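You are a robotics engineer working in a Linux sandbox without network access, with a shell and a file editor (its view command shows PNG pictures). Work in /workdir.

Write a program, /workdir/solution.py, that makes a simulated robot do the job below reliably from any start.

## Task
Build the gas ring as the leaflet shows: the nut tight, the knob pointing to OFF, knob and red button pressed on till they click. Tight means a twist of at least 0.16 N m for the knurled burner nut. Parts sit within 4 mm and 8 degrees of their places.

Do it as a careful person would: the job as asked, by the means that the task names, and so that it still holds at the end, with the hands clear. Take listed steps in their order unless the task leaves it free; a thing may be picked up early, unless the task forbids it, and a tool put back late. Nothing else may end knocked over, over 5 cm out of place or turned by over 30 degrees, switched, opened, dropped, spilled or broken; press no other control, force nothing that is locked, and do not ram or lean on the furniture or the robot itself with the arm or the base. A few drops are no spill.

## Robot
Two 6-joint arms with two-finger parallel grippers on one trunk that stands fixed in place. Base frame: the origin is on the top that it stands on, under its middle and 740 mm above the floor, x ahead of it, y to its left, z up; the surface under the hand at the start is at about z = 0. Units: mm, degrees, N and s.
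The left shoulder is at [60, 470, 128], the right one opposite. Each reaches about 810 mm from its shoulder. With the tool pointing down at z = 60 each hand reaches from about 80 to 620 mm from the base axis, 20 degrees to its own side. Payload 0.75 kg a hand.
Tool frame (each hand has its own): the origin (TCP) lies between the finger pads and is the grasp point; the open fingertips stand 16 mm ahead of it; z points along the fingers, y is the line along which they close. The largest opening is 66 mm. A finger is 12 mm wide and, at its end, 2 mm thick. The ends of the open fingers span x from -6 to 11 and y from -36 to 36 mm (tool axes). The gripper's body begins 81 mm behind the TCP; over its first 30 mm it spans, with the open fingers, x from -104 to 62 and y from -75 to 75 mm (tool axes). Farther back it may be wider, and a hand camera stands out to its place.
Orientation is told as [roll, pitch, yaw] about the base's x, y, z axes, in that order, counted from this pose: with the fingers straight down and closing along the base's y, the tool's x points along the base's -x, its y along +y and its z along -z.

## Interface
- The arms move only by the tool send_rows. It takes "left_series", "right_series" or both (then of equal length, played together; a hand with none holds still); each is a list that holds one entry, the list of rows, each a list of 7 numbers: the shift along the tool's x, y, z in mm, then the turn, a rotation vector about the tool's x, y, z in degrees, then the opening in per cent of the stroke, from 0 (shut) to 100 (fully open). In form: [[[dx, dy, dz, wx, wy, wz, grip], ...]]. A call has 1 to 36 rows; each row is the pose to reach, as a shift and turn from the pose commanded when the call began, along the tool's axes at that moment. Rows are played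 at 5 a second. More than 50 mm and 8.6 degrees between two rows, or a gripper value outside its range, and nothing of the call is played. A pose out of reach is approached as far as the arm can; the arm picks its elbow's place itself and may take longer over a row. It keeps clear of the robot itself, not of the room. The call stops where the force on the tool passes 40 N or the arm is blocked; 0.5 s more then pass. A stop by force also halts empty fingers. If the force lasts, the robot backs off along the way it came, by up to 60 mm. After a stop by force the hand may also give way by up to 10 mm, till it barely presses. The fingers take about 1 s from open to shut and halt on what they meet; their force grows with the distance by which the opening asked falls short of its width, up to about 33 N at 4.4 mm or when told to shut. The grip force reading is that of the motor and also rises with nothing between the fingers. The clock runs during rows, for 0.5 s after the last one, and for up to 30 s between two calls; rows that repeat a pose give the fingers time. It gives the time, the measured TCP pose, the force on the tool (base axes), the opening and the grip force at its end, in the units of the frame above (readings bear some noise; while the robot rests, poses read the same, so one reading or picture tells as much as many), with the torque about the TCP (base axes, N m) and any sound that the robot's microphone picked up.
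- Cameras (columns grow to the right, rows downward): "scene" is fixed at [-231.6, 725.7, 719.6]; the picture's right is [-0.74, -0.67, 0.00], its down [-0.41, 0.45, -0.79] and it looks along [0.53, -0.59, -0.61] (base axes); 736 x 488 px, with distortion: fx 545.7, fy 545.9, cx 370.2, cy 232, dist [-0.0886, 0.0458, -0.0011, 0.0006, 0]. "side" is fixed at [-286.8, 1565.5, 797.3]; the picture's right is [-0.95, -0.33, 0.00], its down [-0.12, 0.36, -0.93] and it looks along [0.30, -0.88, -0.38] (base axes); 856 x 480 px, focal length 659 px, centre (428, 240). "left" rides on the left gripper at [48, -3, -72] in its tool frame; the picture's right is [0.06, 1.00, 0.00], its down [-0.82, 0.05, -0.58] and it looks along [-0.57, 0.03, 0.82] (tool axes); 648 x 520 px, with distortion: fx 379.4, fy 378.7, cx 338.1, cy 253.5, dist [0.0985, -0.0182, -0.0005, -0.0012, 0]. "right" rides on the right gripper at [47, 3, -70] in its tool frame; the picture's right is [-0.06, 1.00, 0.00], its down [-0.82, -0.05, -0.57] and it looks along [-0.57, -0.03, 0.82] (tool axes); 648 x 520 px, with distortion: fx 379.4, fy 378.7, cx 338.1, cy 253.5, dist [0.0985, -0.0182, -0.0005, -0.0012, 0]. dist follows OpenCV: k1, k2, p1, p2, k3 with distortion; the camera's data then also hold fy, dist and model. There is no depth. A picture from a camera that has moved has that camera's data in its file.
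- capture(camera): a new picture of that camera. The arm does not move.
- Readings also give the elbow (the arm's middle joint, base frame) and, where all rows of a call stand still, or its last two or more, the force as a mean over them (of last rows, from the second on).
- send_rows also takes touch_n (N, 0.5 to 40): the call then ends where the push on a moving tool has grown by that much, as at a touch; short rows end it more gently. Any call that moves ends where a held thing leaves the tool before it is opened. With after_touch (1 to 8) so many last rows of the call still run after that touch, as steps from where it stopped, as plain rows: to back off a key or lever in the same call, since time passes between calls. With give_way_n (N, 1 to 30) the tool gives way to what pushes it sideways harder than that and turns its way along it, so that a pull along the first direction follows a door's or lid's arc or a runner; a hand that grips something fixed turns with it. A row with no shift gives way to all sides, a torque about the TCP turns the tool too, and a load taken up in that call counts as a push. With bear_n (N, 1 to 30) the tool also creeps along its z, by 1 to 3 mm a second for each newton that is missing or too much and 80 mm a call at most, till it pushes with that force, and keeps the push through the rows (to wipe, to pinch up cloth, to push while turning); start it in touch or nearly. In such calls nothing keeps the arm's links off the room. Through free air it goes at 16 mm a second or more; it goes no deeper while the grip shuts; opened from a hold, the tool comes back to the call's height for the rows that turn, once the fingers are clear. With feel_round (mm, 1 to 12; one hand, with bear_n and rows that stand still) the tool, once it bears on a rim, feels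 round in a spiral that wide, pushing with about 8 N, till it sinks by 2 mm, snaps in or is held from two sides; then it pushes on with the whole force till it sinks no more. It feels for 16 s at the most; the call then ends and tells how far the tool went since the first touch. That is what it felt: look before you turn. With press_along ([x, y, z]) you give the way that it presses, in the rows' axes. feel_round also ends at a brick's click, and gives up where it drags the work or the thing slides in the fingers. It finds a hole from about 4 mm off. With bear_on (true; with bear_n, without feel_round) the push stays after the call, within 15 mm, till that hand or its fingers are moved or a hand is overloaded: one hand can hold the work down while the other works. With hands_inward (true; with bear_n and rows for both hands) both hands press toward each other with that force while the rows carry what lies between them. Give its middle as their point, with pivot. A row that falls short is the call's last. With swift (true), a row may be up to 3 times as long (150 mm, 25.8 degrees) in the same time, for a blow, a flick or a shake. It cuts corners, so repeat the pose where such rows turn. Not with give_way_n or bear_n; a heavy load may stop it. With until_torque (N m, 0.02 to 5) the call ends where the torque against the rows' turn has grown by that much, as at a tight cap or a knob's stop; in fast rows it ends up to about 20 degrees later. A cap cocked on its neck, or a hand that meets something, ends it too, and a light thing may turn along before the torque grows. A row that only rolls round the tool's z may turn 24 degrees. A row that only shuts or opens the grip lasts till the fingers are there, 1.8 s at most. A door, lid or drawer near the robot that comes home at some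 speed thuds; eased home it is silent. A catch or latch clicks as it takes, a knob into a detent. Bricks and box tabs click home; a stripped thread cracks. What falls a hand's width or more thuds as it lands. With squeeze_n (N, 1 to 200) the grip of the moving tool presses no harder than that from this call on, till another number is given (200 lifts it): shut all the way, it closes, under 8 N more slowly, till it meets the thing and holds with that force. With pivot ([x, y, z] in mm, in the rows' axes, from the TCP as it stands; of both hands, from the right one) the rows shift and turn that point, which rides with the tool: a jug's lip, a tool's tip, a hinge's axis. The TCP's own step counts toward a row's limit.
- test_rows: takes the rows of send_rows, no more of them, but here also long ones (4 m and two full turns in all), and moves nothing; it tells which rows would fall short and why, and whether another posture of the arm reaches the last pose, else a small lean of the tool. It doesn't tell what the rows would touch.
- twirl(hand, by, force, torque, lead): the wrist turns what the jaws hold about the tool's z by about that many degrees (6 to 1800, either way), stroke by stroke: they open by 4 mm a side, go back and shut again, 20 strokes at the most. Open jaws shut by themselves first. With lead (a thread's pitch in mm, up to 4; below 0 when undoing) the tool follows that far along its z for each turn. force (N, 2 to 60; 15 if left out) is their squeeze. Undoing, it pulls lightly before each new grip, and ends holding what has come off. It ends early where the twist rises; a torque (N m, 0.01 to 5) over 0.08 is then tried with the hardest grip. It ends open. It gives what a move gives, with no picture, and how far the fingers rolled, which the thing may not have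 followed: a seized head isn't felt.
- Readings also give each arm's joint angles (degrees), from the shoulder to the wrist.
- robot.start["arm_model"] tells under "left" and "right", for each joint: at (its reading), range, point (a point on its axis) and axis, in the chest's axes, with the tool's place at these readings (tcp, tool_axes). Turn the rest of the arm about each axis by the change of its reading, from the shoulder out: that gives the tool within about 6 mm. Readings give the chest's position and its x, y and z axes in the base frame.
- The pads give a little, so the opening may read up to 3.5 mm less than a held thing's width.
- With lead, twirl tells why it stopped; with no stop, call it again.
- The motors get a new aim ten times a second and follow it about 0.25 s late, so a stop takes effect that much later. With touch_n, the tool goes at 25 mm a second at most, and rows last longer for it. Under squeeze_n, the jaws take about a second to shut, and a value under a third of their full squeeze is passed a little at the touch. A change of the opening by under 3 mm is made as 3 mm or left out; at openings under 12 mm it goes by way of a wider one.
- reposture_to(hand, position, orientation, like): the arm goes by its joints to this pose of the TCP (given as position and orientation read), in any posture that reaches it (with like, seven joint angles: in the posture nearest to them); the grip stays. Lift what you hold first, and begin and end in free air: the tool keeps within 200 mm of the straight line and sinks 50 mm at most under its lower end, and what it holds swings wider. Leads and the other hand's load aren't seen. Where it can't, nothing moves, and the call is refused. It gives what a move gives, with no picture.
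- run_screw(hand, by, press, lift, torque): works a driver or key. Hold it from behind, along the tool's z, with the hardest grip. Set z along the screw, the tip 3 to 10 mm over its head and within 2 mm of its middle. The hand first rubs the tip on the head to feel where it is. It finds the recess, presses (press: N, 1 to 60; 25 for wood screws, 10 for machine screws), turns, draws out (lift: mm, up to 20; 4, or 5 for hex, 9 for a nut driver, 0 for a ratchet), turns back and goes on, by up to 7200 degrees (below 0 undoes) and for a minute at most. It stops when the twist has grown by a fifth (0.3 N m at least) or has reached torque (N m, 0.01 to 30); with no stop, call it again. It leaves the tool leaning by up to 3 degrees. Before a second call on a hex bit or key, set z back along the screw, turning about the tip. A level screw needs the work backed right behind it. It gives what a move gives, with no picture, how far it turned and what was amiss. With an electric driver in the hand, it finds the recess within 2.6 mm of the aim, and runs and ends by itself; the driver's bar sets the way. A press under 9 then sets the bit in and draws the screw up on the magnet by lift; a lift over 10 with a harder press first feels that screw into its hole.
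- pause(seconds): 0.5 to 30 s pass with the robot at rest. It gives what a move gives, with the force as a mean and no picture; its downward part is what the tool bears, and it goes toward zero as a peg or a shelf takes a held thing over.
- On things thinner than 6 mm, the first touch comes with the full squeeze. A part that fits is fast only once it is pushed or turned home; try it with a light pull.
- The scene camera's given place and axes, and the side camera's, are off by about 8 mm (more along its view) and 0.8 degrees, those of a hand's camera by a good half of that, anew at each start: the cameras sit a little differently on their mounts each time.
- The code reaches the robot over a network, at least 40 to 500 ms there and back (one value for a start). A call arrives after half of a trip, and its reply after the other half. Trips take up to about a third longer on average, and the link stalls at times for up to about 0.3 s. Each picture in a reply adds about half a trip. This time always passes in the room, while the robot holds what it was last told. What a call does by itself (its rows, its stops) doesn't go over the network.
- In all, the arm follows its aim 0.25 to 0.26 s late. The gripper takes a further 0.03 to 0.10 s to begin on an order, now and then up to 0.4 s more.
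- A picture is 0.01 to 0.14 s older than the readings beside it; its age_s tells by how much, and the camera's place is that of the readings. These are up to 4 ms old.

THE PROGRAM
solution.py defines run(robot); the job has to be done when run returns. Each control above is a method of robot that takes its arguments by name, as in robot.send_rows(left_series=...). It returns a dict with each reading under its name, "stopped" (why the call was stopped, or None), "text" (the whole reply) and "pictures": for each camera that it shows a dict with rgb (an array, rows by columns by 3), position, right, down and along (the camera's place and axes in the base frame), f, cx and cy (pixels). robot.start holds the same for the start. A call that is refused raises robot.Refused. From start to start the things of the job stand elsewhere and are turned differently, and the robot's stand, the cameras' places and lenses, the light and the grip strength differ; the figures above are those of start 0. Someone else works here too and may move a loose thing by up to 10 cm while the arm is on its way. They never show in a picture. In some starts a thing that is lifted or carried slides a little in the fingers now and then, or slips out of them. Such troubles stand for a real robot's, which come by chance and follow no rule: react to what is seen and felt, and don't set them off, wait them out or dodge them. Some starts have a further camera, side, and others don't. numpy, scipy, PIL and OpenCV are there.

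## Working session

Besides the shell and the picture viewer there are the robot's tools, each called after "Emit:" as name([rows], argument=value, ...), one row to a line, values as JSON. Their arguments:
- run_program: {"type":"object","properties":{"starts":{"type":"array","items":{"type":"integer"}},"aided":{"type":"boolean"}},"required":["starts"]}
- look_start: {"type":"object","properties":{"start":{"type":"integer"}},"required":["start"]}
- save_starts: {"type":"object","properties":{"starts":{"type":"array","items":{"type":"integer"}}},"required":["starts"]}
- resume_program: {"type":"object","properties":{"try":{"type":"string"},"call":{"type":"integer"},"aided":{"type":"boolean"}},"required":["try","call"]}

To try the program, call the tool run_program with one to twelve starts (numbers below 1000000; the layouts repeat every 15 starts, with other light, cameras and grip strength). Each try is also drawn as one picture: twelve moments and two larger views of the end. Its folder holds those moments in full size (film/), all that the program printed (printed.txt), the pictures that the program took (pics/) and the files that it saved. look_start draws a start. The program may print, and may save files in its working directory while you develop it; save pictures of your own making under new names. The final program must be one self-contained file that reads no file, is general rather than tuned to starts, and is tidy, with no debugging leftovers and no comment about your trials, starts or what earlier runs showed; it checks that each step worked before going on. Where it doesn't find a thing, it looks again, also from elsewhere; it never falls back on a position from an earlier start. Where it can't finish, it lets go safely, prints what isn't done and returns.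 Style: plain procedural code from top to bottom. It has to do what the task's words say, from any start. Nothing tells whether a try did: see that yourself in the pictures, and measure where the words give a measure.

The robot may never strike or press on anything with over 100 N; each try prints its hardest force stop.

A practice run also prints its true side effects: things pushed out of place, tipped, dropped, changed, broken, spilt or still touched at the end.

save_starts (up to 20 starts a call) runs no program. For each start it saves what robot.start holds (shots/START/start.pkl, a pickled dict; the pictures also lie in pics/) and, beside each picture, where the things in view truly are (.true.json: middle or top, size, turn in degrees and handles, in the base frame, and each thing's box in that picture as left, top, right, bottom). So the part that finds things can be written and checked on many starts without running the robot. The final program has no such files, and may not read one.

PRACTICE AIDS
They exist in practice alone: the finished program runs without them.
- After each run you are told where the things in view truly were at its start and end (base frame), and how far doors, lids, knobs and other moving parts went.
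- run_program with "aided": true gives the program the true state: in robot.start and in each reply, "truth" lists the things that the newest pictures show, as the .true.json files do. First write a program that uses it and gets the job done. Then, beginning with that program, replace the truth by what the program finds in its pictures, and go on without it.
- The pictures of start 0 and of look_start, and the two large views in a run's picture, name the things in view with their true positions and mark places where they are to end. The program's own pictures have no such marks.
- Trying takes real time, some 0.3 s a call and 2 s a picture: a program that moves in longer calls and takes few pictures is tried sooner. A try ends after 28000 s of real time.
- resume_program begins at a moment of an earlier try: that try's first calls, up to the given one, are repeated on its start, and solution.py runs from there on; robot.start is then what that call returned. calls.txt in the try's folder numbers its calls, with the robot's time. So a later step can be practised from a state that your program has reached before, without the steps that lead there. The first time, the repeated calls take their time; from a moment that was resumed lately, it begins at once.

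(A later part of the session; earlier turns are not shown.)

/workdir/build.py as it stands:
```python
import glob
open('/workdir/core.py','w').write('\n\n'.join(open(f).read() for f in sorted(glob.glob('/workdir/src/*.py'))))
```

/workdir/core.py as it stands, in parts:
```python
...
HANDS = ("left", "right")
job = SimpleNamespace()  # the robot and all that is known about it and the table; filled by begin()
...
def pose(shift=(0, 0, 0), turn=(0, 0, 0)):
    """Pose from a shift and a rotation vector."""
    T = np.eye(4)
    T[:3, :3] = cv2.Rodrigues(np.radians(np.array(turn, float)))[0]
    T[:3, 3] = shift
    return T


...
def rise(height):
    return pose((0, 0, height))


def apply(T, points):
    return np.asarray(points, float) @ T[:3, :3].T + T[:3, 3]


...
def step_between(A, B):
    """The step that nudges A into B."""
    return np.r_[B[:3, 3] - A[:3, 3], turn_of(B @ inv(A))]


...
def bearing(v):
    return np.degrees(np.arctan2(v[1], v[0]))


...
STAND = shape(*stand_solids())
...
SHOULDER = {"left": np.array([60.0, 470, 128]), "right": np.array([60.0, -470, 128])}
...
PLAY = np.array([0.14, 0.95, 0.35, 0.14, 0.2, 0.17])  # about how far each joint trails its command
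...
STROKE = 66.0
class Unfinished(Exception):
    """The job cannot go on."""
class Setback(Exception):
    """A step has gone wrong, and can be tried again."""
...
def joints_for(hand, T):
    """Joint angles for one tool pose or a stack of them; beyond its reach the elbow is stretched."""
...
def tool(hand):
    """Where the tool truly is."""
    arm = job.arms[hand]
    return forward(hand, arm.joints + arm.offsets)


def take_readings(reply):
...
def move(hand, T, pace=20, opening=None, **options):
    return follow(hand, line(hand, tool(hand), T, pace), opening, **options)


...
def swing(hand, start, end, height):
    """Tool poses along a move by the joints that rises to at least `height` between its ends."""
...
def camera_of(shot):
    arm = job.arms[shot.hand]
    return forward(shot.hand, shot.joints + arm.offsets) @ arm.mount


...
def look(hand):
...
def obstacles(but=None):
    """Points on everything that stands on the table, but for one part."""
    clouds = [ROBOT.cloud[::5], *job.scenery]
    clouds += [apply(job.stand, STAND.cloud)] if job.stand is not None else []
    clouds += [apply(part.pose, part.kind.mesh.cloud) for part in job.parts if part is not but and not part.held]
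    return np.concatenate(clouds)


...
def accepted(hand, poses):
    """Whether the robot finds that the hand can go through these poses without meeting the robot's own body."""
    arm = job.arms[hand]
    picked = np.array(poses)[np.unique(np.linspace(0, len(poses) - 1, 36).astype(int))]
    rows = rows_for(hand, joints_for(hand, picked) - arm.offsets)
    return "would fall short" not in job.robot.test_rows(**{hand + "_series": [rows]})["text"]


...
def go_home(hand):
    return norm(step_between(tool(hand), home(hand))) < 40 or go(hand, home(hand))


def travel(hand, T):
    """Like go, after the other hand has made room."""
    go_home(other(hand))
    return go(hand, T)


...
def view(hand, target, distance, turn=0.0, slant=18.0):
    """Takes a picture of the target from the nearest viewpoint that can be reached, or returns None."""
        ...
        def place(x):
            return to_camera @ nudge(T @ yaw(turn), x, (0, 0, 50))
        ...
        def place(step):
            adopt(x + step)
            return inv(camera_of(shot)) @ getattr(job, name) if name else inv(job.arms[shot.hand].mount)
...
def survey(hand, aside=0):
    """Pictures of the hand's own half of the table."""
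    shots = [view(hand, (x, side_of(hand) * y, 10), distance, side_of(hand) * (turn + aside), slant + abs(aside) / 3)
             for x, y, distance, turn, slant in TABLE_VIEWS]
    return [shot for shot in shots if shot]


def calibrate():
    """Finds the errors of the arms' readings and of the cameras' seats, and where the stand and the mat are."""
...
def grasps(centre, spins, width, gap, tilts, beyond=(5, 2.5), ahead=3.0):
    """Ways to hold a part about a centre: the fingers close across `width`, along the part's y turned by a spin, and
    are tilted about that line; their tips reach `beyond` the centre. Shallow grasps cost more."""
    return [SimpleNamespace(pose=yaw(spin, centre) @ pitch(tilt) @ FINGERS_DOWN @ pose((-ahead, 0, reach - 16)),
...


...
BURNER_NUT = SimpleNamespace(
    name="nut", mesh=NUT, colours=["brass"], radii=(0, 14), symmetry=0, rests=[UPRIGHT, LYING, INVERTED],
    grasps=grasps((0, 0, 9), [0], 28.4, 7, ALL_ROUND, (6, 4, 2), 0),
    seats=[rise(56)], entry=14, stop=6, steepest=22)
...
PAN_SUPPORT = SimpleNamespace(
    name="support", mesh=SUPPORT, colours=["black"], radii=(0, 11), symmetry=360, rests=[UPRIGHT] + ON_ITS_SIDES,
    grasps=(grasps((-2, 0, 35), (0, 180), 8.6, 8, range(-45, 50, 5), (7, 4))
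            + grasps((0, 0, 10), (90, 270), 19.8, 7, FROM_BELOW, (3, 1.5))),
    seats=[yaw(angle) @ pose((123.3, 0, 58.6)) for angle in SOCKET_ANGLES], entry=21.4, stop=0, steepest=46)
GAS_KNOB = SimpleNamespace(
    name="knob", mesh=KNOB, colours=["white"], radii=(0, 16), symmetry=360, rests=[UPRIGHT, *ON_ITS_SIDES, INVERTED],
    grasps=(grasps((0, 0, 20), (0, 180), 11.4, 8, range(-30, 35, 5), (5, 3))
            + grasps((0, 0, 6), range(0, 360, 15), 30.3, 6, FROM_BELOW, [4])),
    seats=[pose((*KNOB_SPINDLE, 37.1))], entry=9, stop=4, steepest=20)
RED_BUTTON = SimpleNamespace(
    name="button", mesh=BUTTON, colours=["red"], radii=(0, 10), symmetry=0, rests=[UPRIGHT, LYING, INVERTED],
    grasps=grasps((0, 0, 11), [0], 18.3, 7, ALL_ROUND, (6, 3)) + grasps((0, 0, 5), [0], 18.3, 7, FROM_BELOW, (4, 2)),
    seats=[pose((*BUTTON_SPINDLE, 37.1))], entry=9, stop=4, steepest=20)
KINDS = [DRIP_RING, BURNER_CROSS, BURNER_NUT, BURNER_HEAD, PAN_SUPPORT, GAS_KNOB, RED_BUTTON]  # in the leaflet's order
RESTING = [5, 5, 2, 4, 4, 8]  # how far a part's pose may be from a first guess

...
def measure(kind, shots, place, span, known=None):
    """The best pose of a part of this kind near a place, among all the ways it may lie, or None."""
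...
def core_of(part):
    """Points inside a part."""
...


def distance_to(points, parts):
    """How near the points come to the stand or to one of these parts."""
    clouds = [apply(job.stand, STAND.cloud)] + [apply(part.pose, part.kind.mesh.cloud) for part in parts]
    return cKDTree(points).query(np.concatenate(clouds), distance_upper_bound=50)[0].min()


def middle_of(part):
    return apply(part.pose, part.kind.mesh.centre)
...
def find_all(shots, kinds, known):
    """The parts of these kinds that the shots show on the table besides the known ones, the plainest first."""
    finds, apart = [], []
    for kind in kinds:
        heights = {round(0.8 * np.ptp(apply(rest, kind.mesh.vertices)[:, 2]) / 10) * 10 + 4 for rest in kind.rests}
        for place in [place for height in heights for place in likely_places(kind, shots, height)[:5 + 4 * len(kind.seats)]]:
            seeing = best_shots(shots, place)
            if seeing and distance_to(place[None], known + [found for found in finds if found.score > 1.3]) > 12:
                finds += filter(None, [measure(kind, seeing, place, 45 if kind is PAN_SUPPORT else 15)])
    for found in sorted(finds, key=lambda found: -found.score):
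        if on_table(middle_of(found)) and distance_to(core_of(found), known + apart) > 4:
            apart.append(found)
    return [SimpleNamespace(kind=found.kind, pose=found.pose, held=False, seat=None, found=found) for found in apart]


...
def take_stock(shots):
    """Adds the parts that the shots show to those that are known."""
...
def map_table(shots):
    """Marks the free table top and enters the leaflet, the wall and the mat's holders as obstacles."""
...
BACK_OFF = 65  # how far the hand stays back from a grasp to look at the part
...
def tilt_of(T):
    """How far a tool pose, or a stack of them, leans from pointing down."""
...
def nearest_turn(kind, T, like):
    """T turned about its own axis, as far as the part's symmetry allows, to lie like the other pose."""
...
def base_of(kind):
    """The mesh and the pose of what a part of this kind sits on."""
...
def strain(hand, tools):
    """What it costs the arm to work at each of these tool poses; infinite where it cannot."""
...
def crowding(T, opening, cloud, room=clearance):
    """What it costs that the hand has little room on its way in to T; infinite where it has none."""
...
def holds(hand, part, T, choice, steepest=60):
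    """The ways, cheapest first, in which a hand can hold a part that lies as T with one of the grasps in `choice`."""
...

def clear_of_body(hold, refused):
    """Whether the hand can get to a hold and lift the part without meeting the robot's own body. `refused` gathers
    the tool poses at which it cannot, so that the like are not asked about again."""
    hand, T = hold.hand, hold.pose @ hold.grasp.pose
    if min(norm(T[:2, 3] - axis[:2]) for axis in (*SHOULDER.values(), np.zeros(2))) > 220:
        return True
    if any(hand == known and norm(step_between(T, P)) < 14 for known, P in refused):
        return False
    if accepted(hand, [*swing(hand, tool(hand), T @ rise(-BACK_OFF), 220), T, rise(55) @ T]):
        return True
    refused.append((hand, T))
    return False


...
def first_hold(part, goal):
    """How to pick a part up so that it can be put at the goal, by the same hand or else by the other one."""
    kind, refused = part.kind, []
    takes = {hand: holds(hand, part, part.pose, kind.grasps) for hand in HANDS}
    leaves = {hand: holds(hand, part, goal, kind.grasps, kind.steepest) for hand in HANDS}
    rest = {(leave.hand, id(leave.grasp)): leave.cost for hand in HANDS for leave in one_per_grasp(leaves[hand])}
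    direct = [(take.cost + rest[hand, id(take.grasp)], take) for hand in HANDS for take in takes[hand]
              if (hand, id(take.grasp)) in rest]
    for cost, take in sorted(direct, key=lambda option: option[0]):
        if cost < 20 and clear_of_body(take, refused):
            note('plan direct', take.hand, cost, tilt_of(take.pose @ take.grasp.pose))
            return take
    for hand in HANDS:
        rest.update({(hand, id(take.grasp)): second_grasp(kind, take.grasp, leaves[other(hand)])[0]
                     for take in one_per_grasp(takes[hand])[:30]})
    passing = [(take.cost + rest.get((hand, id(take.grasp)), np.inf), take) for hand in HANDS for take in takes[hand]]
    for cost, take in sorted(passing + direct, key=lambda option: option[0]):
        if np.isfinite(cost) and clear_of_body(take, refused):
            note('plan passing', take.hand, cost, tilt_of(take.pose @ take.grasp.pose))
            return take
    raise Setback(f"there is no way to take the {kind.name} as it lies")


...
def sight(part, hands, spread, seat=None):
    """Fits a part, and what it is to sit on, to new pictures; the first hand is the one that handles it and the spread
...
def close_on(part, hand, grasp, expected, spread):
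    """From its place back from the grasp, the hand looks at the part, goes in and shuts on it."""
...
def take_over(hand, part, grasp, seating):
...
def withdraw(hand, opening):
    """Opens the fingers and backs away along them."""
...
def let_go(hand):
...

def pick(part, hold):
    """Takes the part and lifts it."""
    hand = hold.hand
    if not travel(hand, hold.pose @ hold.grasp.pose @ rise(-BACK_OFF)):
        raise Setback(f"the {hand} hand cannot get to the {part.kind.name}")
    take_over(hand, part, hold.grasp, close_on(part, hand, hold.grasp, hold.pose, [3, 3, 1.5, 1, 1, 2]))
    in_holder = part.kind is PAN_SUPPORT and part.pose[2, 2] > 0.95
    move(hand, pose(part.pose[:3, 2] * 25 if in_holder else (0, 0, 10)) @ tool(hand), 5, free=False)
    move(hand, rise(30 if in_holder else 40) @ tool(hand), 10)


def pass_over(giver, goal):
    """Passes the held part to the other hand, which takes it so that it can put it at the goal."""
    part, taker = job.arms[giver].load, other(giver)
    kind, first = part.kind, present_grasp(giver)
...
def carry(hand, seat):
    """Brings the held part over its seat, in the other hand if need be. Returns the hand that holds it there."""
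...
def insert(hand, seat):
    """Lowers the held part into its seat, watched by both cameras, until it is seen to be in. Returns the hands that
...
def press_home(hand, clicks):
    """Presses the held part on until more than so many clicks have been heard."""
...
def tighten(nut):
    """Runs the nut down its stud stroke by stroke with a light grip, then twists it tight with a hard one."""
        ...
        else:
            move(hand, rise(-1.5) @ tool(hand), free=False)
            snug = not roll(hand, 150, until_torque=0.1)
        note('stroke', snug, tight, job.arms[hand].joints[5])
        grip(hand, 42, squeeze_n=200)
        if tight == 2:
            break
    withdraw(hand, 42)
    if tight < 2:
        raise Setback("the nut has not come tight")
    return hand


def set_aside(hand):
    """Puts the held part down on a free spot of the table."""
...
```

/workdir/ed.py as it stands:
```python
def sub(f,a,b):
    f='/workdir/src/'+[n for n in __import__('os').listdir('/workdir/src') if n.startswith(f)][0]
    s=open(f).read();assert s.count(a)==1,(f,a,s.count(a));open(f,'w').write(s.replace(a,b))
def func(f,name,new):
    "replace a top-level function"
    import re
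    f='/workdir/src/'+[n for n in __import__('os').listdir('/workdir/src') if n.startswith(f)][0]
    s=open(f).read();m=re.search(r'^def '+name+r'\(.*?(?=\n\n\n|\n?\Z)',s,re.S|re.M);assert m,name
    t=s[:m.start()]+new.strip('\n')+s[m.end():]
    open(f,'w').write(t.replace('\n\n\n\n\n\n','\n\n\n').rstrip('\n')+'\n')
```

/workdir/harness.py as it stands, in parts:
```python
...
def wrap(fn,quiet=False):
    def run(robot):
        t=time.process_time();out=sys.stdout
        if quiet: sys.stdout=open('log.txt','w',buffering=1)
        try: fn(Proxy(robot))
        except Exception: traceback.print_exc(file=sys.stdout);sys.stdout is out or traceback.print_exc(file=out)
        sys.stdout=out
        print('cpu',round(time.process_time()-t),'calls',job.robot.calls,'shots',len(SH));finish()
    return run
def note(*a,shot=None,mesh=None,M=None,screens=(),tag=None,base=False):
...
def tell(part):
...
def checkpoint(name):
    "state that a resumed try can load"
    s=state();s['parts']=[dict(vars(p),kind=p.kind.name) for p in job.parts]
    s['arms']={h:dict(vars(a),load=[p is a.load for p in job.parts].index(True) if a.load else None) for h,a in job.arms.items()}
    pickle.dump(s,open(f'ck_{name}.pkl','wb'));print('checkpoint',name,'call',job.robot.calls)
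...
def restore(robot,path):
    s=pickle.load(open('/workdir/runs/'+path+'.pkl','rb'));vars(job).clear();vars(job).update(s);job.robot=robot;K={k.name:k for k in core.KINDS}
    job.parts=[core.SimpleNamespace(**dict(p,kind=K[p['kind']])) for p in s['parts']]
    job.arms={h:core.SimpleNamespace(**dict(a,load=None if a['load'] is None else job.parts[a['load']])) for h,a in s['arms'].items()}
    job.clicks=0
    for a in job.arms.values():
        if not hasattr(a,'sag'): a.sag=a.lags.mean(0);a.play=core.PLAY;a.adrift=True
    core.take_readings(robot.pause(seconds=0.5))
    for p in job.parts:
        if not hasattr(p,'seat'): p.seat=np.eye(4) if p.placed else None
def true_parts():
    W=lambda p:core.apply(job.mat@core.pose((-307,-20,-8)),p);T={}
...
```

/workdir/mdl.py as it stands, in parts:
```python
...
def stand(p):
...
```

```bash
cd /workdir; export OMP_NUM_THREADS=1; cat > src/a_run.py <<'E'
# ---------------------------------------------------------------- the job

ATTEMPTS = 8  # for each part


def begin(robot):
    vars(job).clear()
    job.robot, job.stand, job.mat = robot, None, None
    job.parts, job.scenery, job.clicks = [], [], 0
    job.arms = {hand: SimpleNamespace(offsets=np.zeros(6), sag=np.zeros(6), play=PLAY, adrift=False, opening=STROKE,
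                                      mount=None, tones=[], load=None) for hand in HANDS}
    take_readings(robot.start)
    for hand, arm in job.arms.items():
        arm.command = arm.joints
        look(hand)


def views_of(centre, distance, turns):
    """Pictures of a point from these sides, by the nearer hand if it can take them."""
    shots = []
    for hand, turn in itertools.product(sorted(HANDS, key=lambda hand: norm(centre - SHOULDER[hand])), turns):
        if len(shots) < len(turns) and (shot := view(hand, centre, distance, turn, 30)):
            shots.append(shot)
    return shots


def inspect(part):
    """Measures a loose part from near by. Returns whether it is there."""
    centre = middle_of(part)
    shots = views_of(centre, 200 + 1.2 * part.kind.radii[1], (35, -35))
    found = measure(part.kind, shots, centre, 30, part) if shots else None
    if found:
        part.pose = found.pose
        for s in shots: note('inspect', part.kind.name, found.pose[:3, 3], 180 - tilt_of(found.pose), found.agreement, found.contrast, shot=s, mesh=part.kind.mesh, M=inv(camera_of(s)) @ found.pose)
        tell(part)
    for s in shots * (not found): note('not found', part.kind.name, centre, shot=s)
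    return bool(found)


def searches(place):
    """Ever wider series of pictures in which to look for a part, beginning around its last place if it had one."""
    if place is not None:
        yield views_of(np.r_[place[:2], 20], 330, (45, 0, -45))
    for aside in (0, 40, -40):
        yield survey("left", aside) + survey("right", aside)


def seek(kind):
    """A loose part of this kind, newly measured; if none is known, or it is gone, it is searched for."""
    last = next((part for part in job.parts if part.kind is kind and part.seat is None), None)
    if last and inspect(last):
        return last
    job.parts = [part for part in job.parts if part is not last]
    for shots in searches(middle_of(last) if last else None):
        known = [part for part in job.parts if part.kind is kind or part.seat is not None]
        for s in shots: note(None, shot=s, tag='search')
        for found in find_all(shots, [kind], known)[:3] if shots else []:
            if inspect(found) and distance_to(core_of(found), known, stand=False) > 3:
                job.parts = [found] + [part for part in job.parts if distance_to(core_of(found), [part], stand=False) > 3]
                return found
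    raise Unfinished(f"no loose {kind.name} was found")


def sits(kind, miss):
    """Whether a part that is so far from its place sits in it; the nut has yet to be run down."""
    return norm(miss[:2]) < 4 and -4 < miss[2] < 3.5 + kind.stop * (kind is BURNER_NUT) and norm(miss[3:]) < 8


def put_in(part, hand, seat):
    """Puts the held part in its seat, lets go and makes sure that it sits."""
    kind, hand = part.kind, carry(hand, seat)
    clicks = job.clicks
    hands = insert(hand, seat)
    if kind in PRESSED and not press_home(hand, clicks):
        raise Setback(f"the {kind.name} has not clicked")
    part.clicked = kind in PRESSED
    let_go(hand)
    seen = sight(part, hands, [3] * 6, seat)
    if seen.agreement < 0.45 or not sits(kind, seen.miss):
        raise Setback(f"the {kind.name} is not seen to sit in its place")


def install(kind, seat):
    """Fills a seat, going on from wherever an earlier attempt has left the part."""
    hand = next((hand for hand in HANDS if job.arms[hand].load), None)
    part = job.arms[hand].load if hand else seek(kind)
    goal = nearest_turn(kind, base_of(kind)[1] @ seat, part.pose)
    if hand or not sits(kind, step_between(goal, part.pose)) or kind in PRESSED and not part.clicked:
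        put_in(part, hand or pick(part, first_hold(part, goal)), seat)
    if kind is BURNER_NUT:
        tighten(part)
    part.seat = seat


def free_hands(keep=False):
    """Backs the hands out of what they were doing; a held part is put down unless it is to be kept."""
    for hand, arm in job.arms.items():
        if arm.load:
            move(hand, rise(40) @ tool(hand), 6, free=False)
        elif arm.opening < STROKE:
            withdraw(hand, arm.width)
        if arm.load and not keep:
            set_aside(hand)


def fill(kind, seat):
    for attempt in range(ATTEMPTS):
        try:
            free_hands(keep=attempt % 3 > 0)
            return install(kind, seat)
        except Setback as trouble:
            print(f"Setback: {trouble}.")
    raise Unfinished(f"the {kind.name} could not be fitted")


def empty_seats():
    return [(kind, seat) for kind in KINDS for seat in kind.seats if not any(part.seat is seat for part in job.parts)]


def assemble():
    for kind, seat in empty_seats():
        fill(kind, seat)
        checkpoint(str(13 - len(empty_seats())))


def stand_back():
    """Leaves both hands empty, open and clear of the work."""
    for _ in range(3):
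        try:
            free_hands()
            return all([go_home(hand) for hand in HANDS])
        except (Setback, Unfinished, job.robot.Refused) as trouble:
            print(f"Setback: {trouble}.")
    return False


def run(robot):
    begin(robot)
    try:
        shots = calibrate()
        map_table(shots)
        take_stock(shots)
        checkpoint('0')
        assemble()
    except (Unfinished, robot.Refused) as trouble:
        print(f"Stopped: {trouble}.")
    if not stand_back():
        print("Not done: the hands could not be taken back.")
    undone = [kind.name for kind, _ in empty_seats()]
    print(f"Not done: {', '.join(undone)}." if undone else "The gas ring is built.")
E
python - <<'E'
from ed import *
sub('7','held=False, seat=None, found=found) for found in apart]','held=False, seat=None, clicked=False, refused=[], found=found)\n            for found in apart]')
func('7','distance_to','''
def distance_to(points, parts, stand=True):
    """How near the points come to one of these parts, or to the stand."""
    clouds = [apply(job.stand, STAND.cloud)] * stand + [apply(part.pose, part.kind.mesh.cloud) for part in parts]
    return cKDTree(points).query(np.concatenate([np.zeros((0, 3)), *clouds]), distance_upper_bound=50)[0].min(initial=50)
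''')
sub('7',"RESTING = [5","PRESSED = (GAS_KNOB, RED_BUTTON)\nRESTING = [5")
func('8','clear_of_body','''
def workable(hold, refused):
    """Whether the hand can get to a hold and lift the part without meeting the robot's own body. `refused` gathers
    the tool poses that have come to nothing, so that the like are not tried again."""
    hand, T = hold.hand, hold.pose @ hold.grasp.pose
    if any(hand == known and norm(step_between(T, P)) < 14 for known, P in refused):
        return False
    if (min(norm(T[:2, 3] - axis[:2]) for axis in (*SHOULDER.values(), np.zeros(2))) > 220
            or accepted(hand, [*swing(hand, tool(hand), T @ rise(-BACK_OFF), 220), T, rise(55) @ T])):
        return True
    refused.append((hand, T))
    return False
''')
s=open('src/8_planning.py').read().replace('clear_of_body(take, refused)','workable(take, refused)').replace('kind, refused = part.kind, []','kind, refused = part.kind, list(part.refused)').replace('''    raise Setback(f"there is no way to take''','''    part.refused = []
    raise Setback(f"there is no way to take''');open('src/8_planning.py','w').write(s)
func('9','pick','''
def pick(part, hold):
    """Takes the part and lifts it. Returns the hand."""
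    hand, T = hold.hand, hold.pose @ hold.grasp.pose
    part.refused.append((hand, T))
    if not travel(hand, T @ rise(-BACK_OFF)):
        raise Setback(f"the {hand} hand cannot get to the {part.kind.name}")
    take_over(hand, part, hold.grasp, close_on(part, hand, hold.grasp, hold.pose, [3, 3, 1.5, 1, 1, 2]))
    part.refused, part.clicked = [], False
    in_holder = part.kind is PAN_SUPPORT and part.pose[2, 2] > 0.95
    move(hand, pose(part.pose[:3, 2] * 25 if in_holder else (0, 0, 10)) @ tool(hand), 5, free=False)
    move(hand, rise(30 if in_holder else 40) @ tool(hand), 10)
    return hand
''')
sub('9','''    if tight < 2:
        raise Setback("the nut has not come tight")
    return hand
''','''    if tight < 2 or sight(nut, [hand], [2, 2, 2, 1, 1, 0.1], *BURNER_NUT.seats).miss[2] > 3:
        raise Setback("the nut has not come tight")
''')
s=open('harness.py').read()
s=s.replace("""        if not hasattr(p,'seat'): p.seat=np.eye(4) if p.placed else None
""","""        if p.seat is not None: p.seat=[t for t in p.kind.seats if np.allclose(t,p.seat)][0]
        vars(p).setdefault('refused',[]);vars(p).setdefault('clicked',False)
""").replace("s['parts']=[dict(vars(p),kind=p.kind.name)","s['parts']=[dict(vars(p),kind=p.kind.name,found=None)")
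s=s.replace("""        sys.stdout=out
""","""        sys.stdout=out
        if quiet: print(' | '.join(l.strip() for l in open('log.txt') if l.startswith(('Setback','Stopped','Not done','The gas')))[:600])
""")
open('harness.py','w').write(s)
E
python build.py; python -c "import core"; cat > solution.py <<'E'
import sys,os; sys.path.insert(0,'/workdir')
from harness import *
import core
run=wrap(core.run,True)
E
cp solution.py full_dev.py
```

```text
(no output)
```

Emit:
run_program(starts=[16,20,21,22,28,29], aided=true)

```text
start 16: the program ran to its end; ended at 1393 s after 679 calls; force stops 0; side effects: none; picture: runs/027_start16/film.png
truly, at the start (base frame, mm): gas ring stand middle [318.0, 31.0, 48.0], turned -87.0 degrees; steel drip ring middle [342.0, 285.0, 21.0], turned -90.0 degrees; burner cross middle [232.0, -175.0, 18.0], turned -90.0 degrees; burner head middle [158.0, -303.0, 25.0], turned -57.0 degrees; burner head middle [308.0, -341.0, 25.0], turned -84.0 degrees; burner head middle [231.0, -401.0, 17.0], turned 16.0 degrees; burner head middle [515.0, -264.0, 17.0], turned -90.0 degrees; pan support middle [388.0, -160.0, 28.0], turned 0.0 degrees; pan support middle [388.0, -218.0, 29.0], turned 0.0 degrees; pan support middle [388.0, -276.0, 29.0], turned 0.0 degrees; pan support middle [388.0, -334.0, 29.0], turned 0.0 degrees; knurled burner nut middle [159.0, 226.0, 16.0], turned 7.0 degrees; gas knob middle [274.0, 459.0, 13.0], turned -147.0 degrees; igniter button middle [215.0, 239.0, 18.0], turned -66.0 degrees; green parts board middle [307.0, 20.0, 14.0], turned -90.0 degrees; gas ring leaflet middle [581.0, 36.0, 133.0], turned -91.0 degrees
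truly, at the end (base frame, mm): gas ring stand middle [318.0, 32.0, 48.0], turned -87.0 degrees; steel drip ring middle [345.0, 31.0, 70.0], turned -6.0 degrees; burner cross middle [346.0, 34.0, 54.0], turned -177.0 degrees; burner head middle [308.0, 32.0, 69.0], turned 172.0 degrees; burner head middle [383.0, 36.0, 69.0], turned -135.0 degrees; burner head middle [344.0, 72.0, 69.0], turned -24.0 degrees; burner head middle [348.0, -5.0, 69.0], turned 84.0 degrees; pan support middle [405.0, 100.0, 86.0], turned 48.0 degrees; pan support middle [388.0, -218.0, 28.0], turned 0.0 degrees; pan support middle [388.0, -276.0, 28.0], turned 0.0 degrees; pan support middle [388.0, -334.0, 28.0], turned 0.0 degrees; knurled burner nut middle [345.0, 33.0, 72.0], turned 137.0 degrees; gas knob middle [274.0, 459.0, 13.0], turned -147.0 degrees; igniter button middle [215.0, 239.0, 18.0], turned -66.0 degrees
Setback: the drip ring is not seen to sit in its place. | Setback: there is no way to take the support as it lies. | Setback: there is no way to take the support as it lies. | Setback: there is no way to take the support as it lies. | Setback: there is no way to take the support as it lies. | Setback: there is no way to take the support as it lies. | Setback: there is no way to take the support as it lies. | Setback: there is no way to take the support as it lies. | Setback: there is no way to take the support as it lies. | Stopped: the support could not be fitted. | Not done: support, support
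cpu 176 calls 679 shots 163

start 20: the program ran to its end; ended at 1289 s after 819 calls; force stops 0; side effects: none; picture: runs/027_start20/film.png
truly, at the start (base frame, mm): gas ring stand middle [302.0, 20.0, 48.0], turned -90.0 degrees; steel drip ring middle [342.0, 285.0, 21.0], turned -90.0 degrees; burner cross middle [348.0, -425.0, 14.0], turned 166.0 degrees; burner head middle [238.0, -262.0, 25.0], turned 124.0 degrees; burner head middle [134.0, -157.0, 15.0], turned 91.0 degrees; burner head middle [115.0, -323.0, 17.0], turned 147.0 degrees; burner head middle [236.0, -190.0, 25.0], turned -94.0 degrees; pan support middle [388.0, -160.0, 28.0], turned 0.0 degrees; pan support middle [388.0, -218.0, 29.0], turned 0.0 degrees; pan support middle [388.0, -276.0, 29.0], turned 0.0 degrees; pan support middle [388.0, -334.0, 29.0], turned 0.0 degrees; knurled burner nut middle [197.0, 268.0, 16.0], turned 151.0 degrees; gas knob middle [206.0, 458.0, 13.0], turned -159.0 degrees; igniter button middle [299.0, 151.0, 18.0], turned 103.0 degrees; green parts board middle [307.0, 20.0, 14.0], turned -90.0 degrees; gas ring leaflet middle [570.0, -8.0, 133.0], turned -90.0 degrees
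truly, at the end (base frame, mm): gas ring stand middle [298.0, 19.0, 48.0], turned -91.0 degrees; steel drip ring middle [324.0, 17.0, 70.0], turned -10.0 degrees; burner cross middle [325.0, 19.0, 54.0], turned -92.0 degrees; burner head middle [363.0, 17.0, 69.0], turned 162.0 degrees; burner head middle [324.0, -19.0, 69.0], turned 166.0 degrees; burner head middle [327.0, 57.0, 69.0], turned 61.0 degrees; pan support middle [262.0, -44.0, 86.0], turned -136.0 degrees; pan support middle [388.0, -45.0, 86.0], turned -46.0 degrees; pan support middle [389.0, 81.0, 86.0], turned 44.0 degrees; pan support middle [262.0, 82.0, 86.0], turned 134.0 degrees; knurled burner nut middle [325.0, 19.0, 72.0], turned -79.0 degrees; gas knob middle [206.0, 458.0, 13.0], turned -159.0 degrees; igniter button middle [296.0, 150.0, 18.0], turned 102.0 degrees
Setback: the drip ring is not seen to sit in its place. | Setback: there is no way to take the knob as it lies. | Setback: there is no way to take the knob as it lies. | Setback: there is no way to take the knob as it lies. | Setback: there is no way to take the knob as it lies. | Setback: there is no way to take the knob as it lies. | Setback: there is no way to take the knob as it lies. | Setback: there is no way to take the knob as it lies. | Setback: there is no way to take the knob as it lies. | Stopped: the knob could not be fitted. | Not done: knob, button.
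cpu 199 calls 819 shots 203

start 21: the program ran to its end; ended at 1757 s after 986 calls; force stops 1, the hardest at 40 N; side effects: none; picture: runs/027_start21/film.png
truly, at the start (base frame, mm): gas ring stand middle [302.0, 20.0, 48.0], turned -90.0 degrees; steel drip ring middle [342.0, 285.0, 21.0], turned -90.0 degrees; burner cross middle [232.0, -175.0, 18.0], turned -90.0 degrees; burner head middle [91.0, -258.0, 17.0], turned 32.0 degrees; burner head middle [286.0, -280.0, 25.0], turned -159.0 degrees; burner head middle [181.0, -432.0, 15.0], turned -92.0 degrees; burner head middle [319.0, -401.0, 17.0], turned 33.0 degrees; pan support middle [388.0, -160.0, 28.0], turned 0.0 degrees; pan support middle [388.0, -218.0, 29.0], turned 0.0 degrees; pan support middle [388.0, -276.0, 29.0], turned 0.0 degrees; pan support middle [388.0, -334.0, 29.0], turned 0.0 degrees; knurled burner nut middle [151.0, 249.0, 13.0], turned -50.0 degrees; gas knob middle [174.0, 326.0, 21.0], turned -145.0 degrees; igniter button middle [97.0, 147.0, 10.0], turned -150.0 degrees
truly, at the end (base frame, mm): gas ring stand middle [302.0, 20.0, 48.0], turned -90.0 degrees; steel drip ring middle [330.0, 21.0, 70.0], turned -10.0 degrees; burner cross middle [329.0, 20.0, 54.0], turned 4.0 degrees; burner head middle [291.0, 17.0, 69.0], turned -113.0 degrees; burner head middle [327.0, 57.0, 69.0], turned 174.0 degrees; burner head middle [332.0, -17.0, 69.0], turned 1.0 degrees; burner head middle [367.0, 22.0, 69.0], turned -74.0 degrees; pan support middle [266.0, 83.0, 86.0], turned 135.0 degrees; pan support middle [393.0, -43.0, 86.0], turned -45.0 degrees; pan support middle [393.0, 83.0, 86.0], turned 45.0 degrees; pan support middle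 [266.0, -44.0, 86.0], turned -135.0 degrees; knurled burner nut middle [329.0, 20.0, 72.0], turned 47.0 degrees; gas knob middle [187.0, 20.0, 58.0], turned -90.0 degrees; igniter button middle [187.0, -34.0, 55.0], turned -158.0 degrees
Setback: the drip ring is not seen to sit in its place. | Setback: the fingers have not closed on the head. | Setback: the fingers have not closed on the head. | Setback: the fingers have not closed on the head. | The gas ring is built.
cpu 201 calls 986 shots 223

start 22: the program ran to its end; ended at 2014 s after 985 calls; force stops 0; side effects: none; picture: runs/027_start22/film.png
truly, at the start (base frame, mm): gas ring stand middle [304.0, 41.0, 48.0], turned -96.0 degrees; steel drip ring middle [342.0, 285.0, 21.0], turned -90.0 degrees; burner cross middle [161.0, -174.0, 18.0], turned -100.0 degrees; burner head middle [147.0, -280.0, 17.0], turned -30.0 degrees; burner head middle [468.0, -319.0, 17.0], turned -83.0 degrees; burner head middle [163.0, -333.0, 25.0], turned -96.0 degrees; burner head middle [327.0, -436.0, 17.0], turned -137.0 degrees; pan support middle [388.0, -160.0, 28.0], turned 0.0 degrees; pan support middle [388.0, -218.0, 29.0], turned 0.0 degrees; pan support middle [388.0, -276.0, 29.0], turned 0.0 degrees; pan support middle [388.0, -334.0, 29.0], turned 0.0 degrees; knurled burner nut middle [179.0, 203.0, 16.0], turned 157.0 degrees; gas knob middle [-4.0, 312.0, 13.0], turned 31.0 degrees; igniter button middle [136.0, 249.0, 9.0], turned 89.0 degrees; green parts board middle [307.0, 20.0, 14.0], turned -90.0 degrees; gas ring leaflet middle [577.0, 0.0, 133.0], turned -88.0 degrees
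truly, at the end (base frame, mm): gas ring stand middle [304.0, 41.0, 48.0], turned -96.0 degrees; steel drip ring middle [331.0, 37.0, 70.0], turned -8.0 degrees; burner cross middle [331.0, 38.0, 54.0], turned -3.0 degrees; burner head middle [329.0, -1.0, 69.0], turned 167.0 degrees; burner head middle [369.0, 36.0, 69.0], turned 146.0 degrees; burner head middle [334.0, 76.0, 69.0], turned 131.0 degrees; burner head middle [294.0, 40.0, 69.0], turned -136.0 degrees; pan support middle [401.0, 93.0, 86.0], turned 39.0 degrees; pan support middle [387.0, -32.0, 86.0], turned -51.0 degrees; pan support middle [275.0, 108.0, 86.0], turned 129.0 degrees; pan support middle [261.0, -18.0, 86.0], turned -141.0 degrees; knurled burner nut middle [331.0, 38.0, 72.0], turned 93.0 degrees; gas knob middle [190.0, 54.0, 58.0], turned -97.0 degrees; igniter button middle [184.0, 0.0, 55.0], turned 44.0 degrees
The gas ring is built.
cpu 260 calls 985 shots 239

start 28: the program ran to its end; ended at 1227 s after 826 calls; force stops 0; side effects: none; picture: runs/027_start28/film.png
truly, at the start (base frame, mm): gas ring stand middle [253.0, 36.0, 48.0], turned -93.0 degrees; steel drip ring middle [342.0, 285.0, 21.0], turned -90.0 degrees; burner cross middle [191.0, -177.0, 18.0], turned 145.0 degrees; burner head middle [146.0, -292.0, 17.0], turned -131.0 degrees; burner head middle [459.0, -405.0, 17.0], turned 44.0 degrees; burner head middle [228.0, -401.0, 17.0], turned 60.0 degrees; burner head middle [297.0, -185.0, 25.0], turned -141.0 degrees; pan support middle [388.0, -160.0, 28.0], turned 0.0 degrees; pan support middle [388.0, -218.0, 29.0], turned 0.0 degrees; pan support middle [388.0, -276.0, 29.0], turned 0.0 degrees; pan support middle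 [388.0, -334.0, 29.0], turned 0.0 degrees; knurled burner nut middle [187.0, 219.0, 16.0], turned 3.0 degrees; gas knob middle [188.0, 397.0, 21.0], turned -6.0 degrees; igniter button middle [191.0, 263.0, 18.0], turned 172.0 degrees; green parts board middle [307.0, 20.0, 14.0], turned -90.0 degrees; gas ring leaflet middle [575.0, -6.0, 133.0], turned -89.0 degrees
truly, at the end (base frame, mm): gas ring stand middle [253.0, 36.0, 48.0], turned -93.0 degrees; steel drip ring middle [279.0, 33.0, 70.0], turned -13.0 degrees; burner cross middle [281.0, 36.0, 54.0], turned 178.0 degrees; burner head middle [279.0, -2.0, 69.0], turned -111.0 degrees; burner head middle [319.0, 34.0, 69.0], turned -39.0 degrees; burner head middle [283.0, 73.0, 69.0], turned 16.0 degrees; burner head middle [243.0, 38.0, 69.0], turned 49.0 degrees; pan support middle [347.0, 95.0, 86.0], turned 42.0 degrees; pan support middle [220.0, 102.0, 86.0], turned 132.0 degrees; pan support middle [214.0, -25.0, 86.0], turned -138.0 degrees; pan support middle [341.0, -31.0, 86.0], turned -48.0 degrees; knurled burner nut middle [280.0, 35.0, 72.0], turned 178.0 degrees; gas knob middle [188.0, 397.0, 21.0], turned -6.0 degrees; igniter button middle [191.0, 263.0, 18.0], turned 172.0 degrees
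Setback: the drip ring is not seen to sit in its place. | Setback: there is no way to take the knob as it lies. | Setback: there is no way to take the knob as it lies. | Setback: there is no way to take the knob as it lies. | Setback: there is no way to take the knob as it lies. | Setback: there is no way to take the knob as it lies. | Setback: there is no way to take the knob as it lies. | Setback: there is no way to take the knob as it lies. | Setback: there is no way to take the knob as it lies. | Stopped: the knob could not be fitted. | Not done: knob, button.
cpu 223 calls 826 shots 205

start 29: the program ran to its end; ended at 1612 s after 1004 calls; force stops 0; side effects: none; picture: runs/027_start29/film.png
truly, at the start (base frame, mm): gas ring stand middle [301.0, 20.0, 48.0], turned -90.0 degrees; steel drip ring middle [342.0, 285.0, 21.0], turned -90.0 degrees; burner cross middle [269.0, -174.0, 18.0], turned 91.0 degrees; burner head middle [106.0, -318.0, 17.0], turned -5.0 degrees; burner head middle [464.0, -401.0, 17.0], turned 170.0 degrees; burner head middle [198.0, -298.0, 25.0], turned 57.0 degrees; burner head middle [347.0, -438.0, 17.0], turned -102.0 degrees; pan support middle [388.0, -160.0, 28.0], turned 0.0 degrees; pan support middle [388.0, -218.0, 29.0], turned 0.0 degrees; pan support middle [388.0, -276.0, 29.0], turned 0.0 degrees; pan support middle [388.0, -334.0, 29.0], turned 0.0 degrees; knurled burner nut middle [201.0, 237.0, 16.0], turned -109.0 degrees; gas knob middle [56.0, 304.0, 13.0], turned 15.0 degrees; igniter button middle [205.0, 292.0, 18.0], turned -143.0 degrees
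truly, at the end (base frame, mm): gas ring stand middle [302.0, 20.0, 48.0], turned -90.0 degrees; steel drip ring middle [329.0, 18.0, 70.0], turned -12.0 degrees; burner cross middle [329.0, 20.0, 54.0], turned 92.0 degrees; burner head middle [331.0, -18.0, 69.0], turned 10.0 degrees; burner head middle [367.0, 22.0, 69.0], turned 88.0 degrees; burner head middle [291.0, 19.0, 69.0], turned 130.0 degrees; burner head middle [328.0, 57.0, 69.0], turned 102.0 degrees; pan support middle [266.0, 83.0, 86.0], turned 135.0 degrees; pan support middle [392.0, -43.0, 86.0], turned -45.0 degrees; pan support middle [392.0, 83.0, 86.0], turned 45.0 degrees; pan support middle [266.0, -43.0, 86.0], turned -135.0 degrees; knurled burner nut middle [329.0, 20.0, 72.0], turned -47.0 degrees; gas knob middle [187.0, 20.0, 58.0], turned -90.0 degrees; igniter button middle [187.0, -34.0, 55.0], turned 11.0 degrees
The gas ring is built.
cpu 217 calls 1004 shots 220
```

```bash
cd /workdir; for s in 16 20 28; do echo == $s; grep -n -B7 -m1 "no way" runs/027_start$s/log.txt | cut -c1-220; done; for s in 16 20 21 28; do grep -B2 -m1 "drip ring is not" runs/027_start$s/log.txt | cut -c1-250; done; cat t17.py | head -30
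```

```text
== 16
601-[628] renewed right [ 0.1 -0.77 -0.96 -0.02 0.42 -0.14] 1266.30
602-   [630 send_rows] head pan, tilt: [0.0, 51.2]
603-   [631 send_rows] head pan, tilt: [0.0, 51.2]
604-   [634 send_rows] head pan, tilt: [0.0, 51.2]
605-[635]#147 inspect support [ 426.2 -274.6 8.2] 4.30 0.83 0.72
606-[635]#148 inspect support [ 426.2 -274.6 8.2] 4.30 0.83 0.72
607-      truth 388 -276 28 yaw 0.0 tilt 4 | mine [ 385.9 -277.1   28. ] 0.0 4.3
608:Setback: there is no way to take the support as it lies.
== 20
256-[754] sight [185, 186] [-0.4 1.5 2.4 0.7 -2.8 0.8] [0.93 0.68 0.25] [ 0.2 1.1 -0.6 -0. -0. -0.4] [0.78 0.93 0.67 0.75] [129 195 120 111] miss [ 0.3 0.2 0.4 -1.5 -3.5 -0.3]
257-      truth 388 -45 86 yaw -46.0 tilt 4 | mine [387.3 -44.8  86.2] -46.5 3.9
258-checkpoint 11 call 754
259-[755] renewed right [-0.2 -1.6 -0.2 -0. -0.1 0.3] 1182.20
260-[765]#187 inspect knob [204.7 458.2 -0.5] 0.53 0.89 0.87
261-[765]#188 inspect knob [204.7 458.2 -0.5] 0.53 0.89 0.87
262-      truth 206 458 13 yaw -159.0 tilt 0 | mine [204.8 458.6  12.7] -69.3 0.5
263:Setback: there is no way to take the knob as it lies.
== 28
278-      truth 342 -31 88 yaw -48.0 tilt 0 | mine [340.2 -31.6  88.2] -47.8 0.7
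279-[772] sight [187, 188] [ 0.7 -0.6 1.8 1.7 -4.3 -0.2] [1. 0.9 0.4] [ 0.71 0.57 -0.07 0.08 -0.03 -0.03] [0.98 0.91 0.6 0.65] [204 179 136 124] miss [-0.8 -1.5 0.1 -4.2 -1. 0.2]
280-      truth 341 -31 86 yaw -48.0 tilt 4 | mine [339.2 -31.5  86.4] -47.6 4.2
281-checkpoint 11 call 772
282-[782]#189 inspect knob [187.6 396.8 5.1] 0.97 0.85 0.93
283-[782]#190 inspect knob [187.6 396.8 5.1] 0.97 0.85 0.93
284-      truth 188 397 21 yaw -6.0 tilt 0 | mine [188.  397.6  18.2] 83.2 1.0
285:Setback: there is no way to take the knob as it lies.
[149] sight [44, 45] [ 0.7 0.6 -0.2 -0.7 -1.3 -0.1] [0.6 0.1 1.1] [ 0.06 0.09 0.63 0.13 -0.13 -0.18] [0.49 0.41 0.58 0.54] [389 595 692 752] miss [ 2.2 -0.2 1.1 -0.7 1.7 -0. ]
      truth 344 31 70 yaw -6.0 tilt 0 | mine [346.4  32.9  71.7] 83.8 1.7
Setback: the drip ring is not seen to sit in its place.
[131] sight [38, 39] [-0.7 0.3 2. -1.7 -0.2 0.1] [-0.4 0.01 0.44] [-0.54 -0.23 -0.34 0.16 -0.03 -0.08] [0.51 0.38 0.47 0.54] [375 570 682 677] miss [ 0.6 -0.6 2.6 -2.3 0.8 -0. ]
      truth 328 18 70 yaw -10.0 tilt 0 | mine [328.3  20.1  72.2] 80.5 2.2
Setback: the drip ring is not seen to sit in its place.
[134] sight [38, 39] [-0.7 1.3 -0.3 -1.3 1.6 -0.3] [0.45 0.63 0.31] [ 0.18 0.14 0.8 0.06 -0.1 0.25] [0.64 0.46 0.55 0.57] [348 567 672 659] miss [ 0.1 -1.9 4.1 -2.3 -1.2 0. ]
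      truth 329 18 70 yaw -10.0 tilt 0 | mine [329.   18.9  74.9] 80.1 2.6
Setback: the drip ring is not seen to sit in its place.
[132] sight [38, 39] [-3.3 -0.5 -1.2 -5. 1.8 0.4] [0.24 0.69 0.62] [ 0.2 -0.4 0.42 0.07 -0.05 0.17] [0.46 0.41 0.51 0.54] [315 564 688 739] miss [-3.9 -1.7 5.1 -7.5 1.9 -0. ]
      truth 280 30 82 yaw -12.0 tilt 6 | mine [275.7  34.5  75.4] 77.3 7.7
Setback: the drip ring is not seen to sit in its place.
import time,harness,core
from core import *
class Rb:
    calls=0
    def test_rows(s,**k): return dict(text='')
harness.restore(Rb(),'022_start2/ck_heads')
for k in (PAN_SUPPORT,GAS_KNOB,RED_BUTTON):
  part=next(p for p in job.parts if p.kind is k)
  for seat in k.seats:
    t=time.time();h=first_hold(part,job.stand@seat);print(time.time()-t)
for k,rests in ((BURNER_HEAD,(UPRIGHT,LYING,INVERTED)),(RED_BUTTON,(LYING,INVERTED)),(PAN_SUPPORT,ON_ITS_SIDES+[INVERTED]),(GAS_KNOB,ON_ITS_SIDES+[INVERTED]),(BURNER_NUT,(LYING,INVERTED)),(BURNER_CROSS,[INVERTED]),(DRIP_RING,[INVERTED])):
  part=next(p for p in job.parts if p.kind is k);keep=part.pose
  if k in (BURNER_NUT,BURNER_CROSS,DRIP_RING): job.parts=[p for p in job.parts if KINDS.index(p.kind)<=KINDS.index(k)]
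  for r in rests:
    part.pose=set_down(k.mesh,yaw(30)@r,np.array([300,290]));t=time.time();seat=k.seats[0]
    goal=base_of(k)[1]@seat
    if k is BURNER_HEAD: goal=keep
    try: h=first_hold(part,goal)
    except Setback as e: print(e);continue
    c,g=second_grasp(k,h.grasp,holds(other(h.hand),part,goal,k.grasps,k.steepest));t1=time.time()
    if g is None: print(k.name,'no second');continue
    T=meeting_pose(h.hand,h.grasp,g)
    print('  ',k.name,round(t1-t,1),round(time.time()-t1,1),c,'angle',angle_between(g.pose[:3,2],h.grasp.pose[:3,2]),None if T is None else (T[:3,3],joints_for(h.hand,T@h.grasp.pose).round(),joints_for(other(h.hand),T@g.pose).round()))
  part.pose=keep
```

```bash
cd /workdir; export OMP_NUM_THREADS=1; cat > fake.py <<'E'
import time,harness,core,pickle
from core import *
def load(path):
    s=pickle.load(open('/workdir/runs/'+path+'.pkl','rb'))
    class Rb:
        calls=0
        def test_rows(s,**k): return dict(text='')
        def pause(s,**k): return None
    t=core.take_readings;core.take_readings=lambda r:None
    harness.restore(Rb(),path);core.take_readings=t
E
cat > t22.py <<'E'
from fake import *
for path,K in (('027_start20/ck_11',GAS_KNOB),('027_start28/ck_11',GAS_KNOB),('027_start16/ck_8',PAN_SUPPORT)):
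    load(path);part=next(p for p in job.parts if p.kind is K and p.seat is None);seat=empty_seats()[0][1];goal=job.stand@seat
    print(path,part.pose[:3,3],bearing(part.pose[:3,0]),goal[:3,3],bearing(goal[:3,0]))
    for h in HANDS:
        print(h,job.arms[h].offsets)
        for nm,T,st in (('take',part.pose,60),('leave',goal,K.steepest)):
            H=holds(h,part,T,K.grasps,st);print('  ',nm,len(H))
            for x in H[:4]: print('      ',[g is x.grasp for g in K.grasps].index(True),round(x.cost,1),joints_for(h,x.pose@x.grasp.pose).round())
            if not H or 1:
                for i in (6,13,14,19,26+13,38+19):
                    if i<len(K.grasps): g=K.grasps[i];print('         ',i,joints_for(h,T@g.pose).round(),strain(h,T@g.pose),crowding(T@g.pose,g.opening,obstacles(part))) if h==('left' if K is GAS_KNOB else 'right') else 0
E
python t22.py
```

```text
027_start20/ck_11 [205.15 457.93   4.24] -68.27663105062607 [188.76  21.41  45.1 ] -0.49537771200506103
left [ 1.3  -0.62  0.44 -2.05  0.13  0.31]
   take 12
       18 0.6 [-23. -20. 153.  14.  57.  36.]
       20 0.7 [-27. -16. 151.  17.  60.  31.]
       22 1.0 [-30. -12. 149.  19.  63.  26.]
       19 1.2 [-23. -21. 153.  14.  58.  36.]
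          6 [ 16. -33. 161. -19.  50.  97.] 1.6492026643923918 inf
          13 [ -7. -31. 157.   1.  51.  60.] 0.6987494106217775 inf
          14 [-13. -27. 156.   7.  52.  51.] 0.5793238128450908 inf
          19 [-23. -21. 153.  14.  58.  36.] 0.5560678099271353 1.9924524237384293
          39 [  -5.  -31.  158.    1.   51. -117.] 0.7606088356700993 inf
          57 [-29.  82. 116.  24. 135. -18.] inf inf
   leave 32
       12 0.0 [-74.  26.  83.   0.  71. -73.]
       38 0.0 [-74.  25.  84.  -0.  71. 106.]
       10 0.0 [-76.  25.  85.   5.  69. -77.]
       14 0.0 [-72.  27.  82.  -5.  73. -70.]
          6 [-80.  24.  88.  16.  67. -86.] 0.3599999999999998 0.0
          13 [-74.  25.  83.   0.  71. -73.] 0.0 0.0
          14 [-72.  27.  82.  -5.  73. -70.] 0.03999999999999987 0.0
          19 [-67.  30.  78. -14.  79. -63.] 0.3599999999999998 0.0
          39 [-74.  25.  84.  -0.  71. 106.] 0.0 0.0
          57 [ -63.   86.   51. -133.  143.  -81.] inf inf
right [ 1.56  0.14  0.49 -3.4  -3.28 -0.14]
   take 0
   leave 32
       12 0.0 [75. 34. 69. -0. 77. 75.]
       38 0.0 [  76.   33.   70.    0.   77. -104.]
       10 0.0 [77. 33. 71. -5. 75. 79.]
       14 0.0 [73. 35. 68.  5. 79. 73.]
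027_start28/ck_11 [186.42 395.98  10.22] 84.2986687218375 [133.86  42.08  45.1 ] -3.4007660843550584
left [-0.38 -0.15  0.07 -0.46  0.55 -0.15]
   take 14
       42 0.4 [-42. -26. 154.   9.  56.  48.]
       44 0.5 [-47. -22. 152.  13.  58.  41.]
       46 0.7 [-51. -18. 151.  16.  61.  35.]
       48 0.9 [-54. -15. 149.  18.  64.  30.]
          6 [ -45.  -23.  153.   13.   59. -137.] 0.5355274834072912 inf
          13 [ -28.  -32.  157.   -1.   53. -111.] 0.6595947270819044 inf
          14 [ -20.  -33.  158.   -8.   52. -100.] 0.9133164216552158 inf
          19 [ -4. -33. 159. -21.  54. -76.] 1.5070859002410826 inf
          39 [-30. -31. 156.  -1.  53.  66.] 0.6092800251125361 inf
          57 [ 10.  87. 125. -38. 132.  46.] inf inf
   leave 20
       12 0.0 [-80.  20.  93.   0.  68. -76.]
       10 0.0 [-82.  19.  94.   5.  66. -81.]
       14 0.0 [-77.  21.  92.  -5.  69. -72.]
       36 0.0 [-78.  20.  92.  -5.  69. 107.]
          6 [-87.  19.  96.  17.  65. -91.] 0.3599999999999998 inf
          13 [-80.  20.  93.   0.  68. -76.] 0.0 0.0
          14 [-77.  21.  92.  -5.  69. -72.] 0.03999999999999987 0.0
          19 [-73.  23.  89. -15.  74. -65.] 0.3599999999999998 0.0
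          39 [-81.  19.  93.  -0.  68. 103.] 0.0 inf
          57 [ -68.   81.   67. -123.  148.  -66.] inf inf
right [-0.69  0.08  0.09  0.02  3.15 -2.  ]
   take 0
   leave 20
       12 0.0 [81. 36. 66. -0. 78. 85.]
       10 0.0 [83. 35. 67. -5. 78. 88.]
       14 0.0 [79. 36. 65.  5. 79. 82.]
       36 0.0 [ 80.  36.  66.   5.  79. -97.]
027_start16/ck_8 [ 425.2  -273.64    8.04] 0.5880148173294862 [254.61 117.07  66.6 ] 138.80229296785663
left [ 0.93 -0.36  0.15 -1.35  0.57 -2.74]
   take 0
   leave 60
       56 0.0 [-61.  13.  96.   0.  71. -20.]
       54 0.0 [-62.  10. 101.   2.  65. -21.]
       58 0.0 [-60.  16.  92.  -2.  77. -18.]
       60 0.2 [-59.  19.  88.  -3.  83. -17.]
right [ 0.1  -0.32  0.37  0.99 -1.8  -0.99]
   take 67
       18 0.0 [ 29.  17. 102.  -1.  60.  28.]
       20 0.0 [27. 20. 97.  2. 66. 26.]
       16 0.1 [ 30.  15. 106.  -4.  54.  31.]
       22 0.1 [26. 23. 93.  4. 72. 24.]
          6 [ 37.   7. 124. -40.  29.  69.] 1.7270726487577004 0.0
          13 [ 33.  10. 113. -13.  43.  40.] 0.44039133119625834 0.0
          14 [ 31.  13. 110.  -8.  48.  35.] 0.21494640570729948 0.0
          19 [ 29.  17. 101.  -1.  60.  28.] 0.004056402955404538 0.0
          39 [  21.   46.   62.   15.  112. -159.] inf 0.0
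          57 [  29.   16.  103.   -1.   60. -151.] 0.37852582642449034 0.0
   leave 0
          6 [ 62.  64.  11.  29.  96. -71.] inf 0.16088241558361932
          13 [ 67.  62.  11.  15. 101. -68.] inf 0.0
          14 [ 69.  62.  11.  10. 103. -68.] inf 0.0
          19 [ 72.  62.  11.   0. 107. -67.] inf 0.0
          39 [ 83.  68.  11. -43. 121. 108.] inf 0.0
          57 [ 71.  62.  11.  -0. 107. 112.] inf 0.0
```

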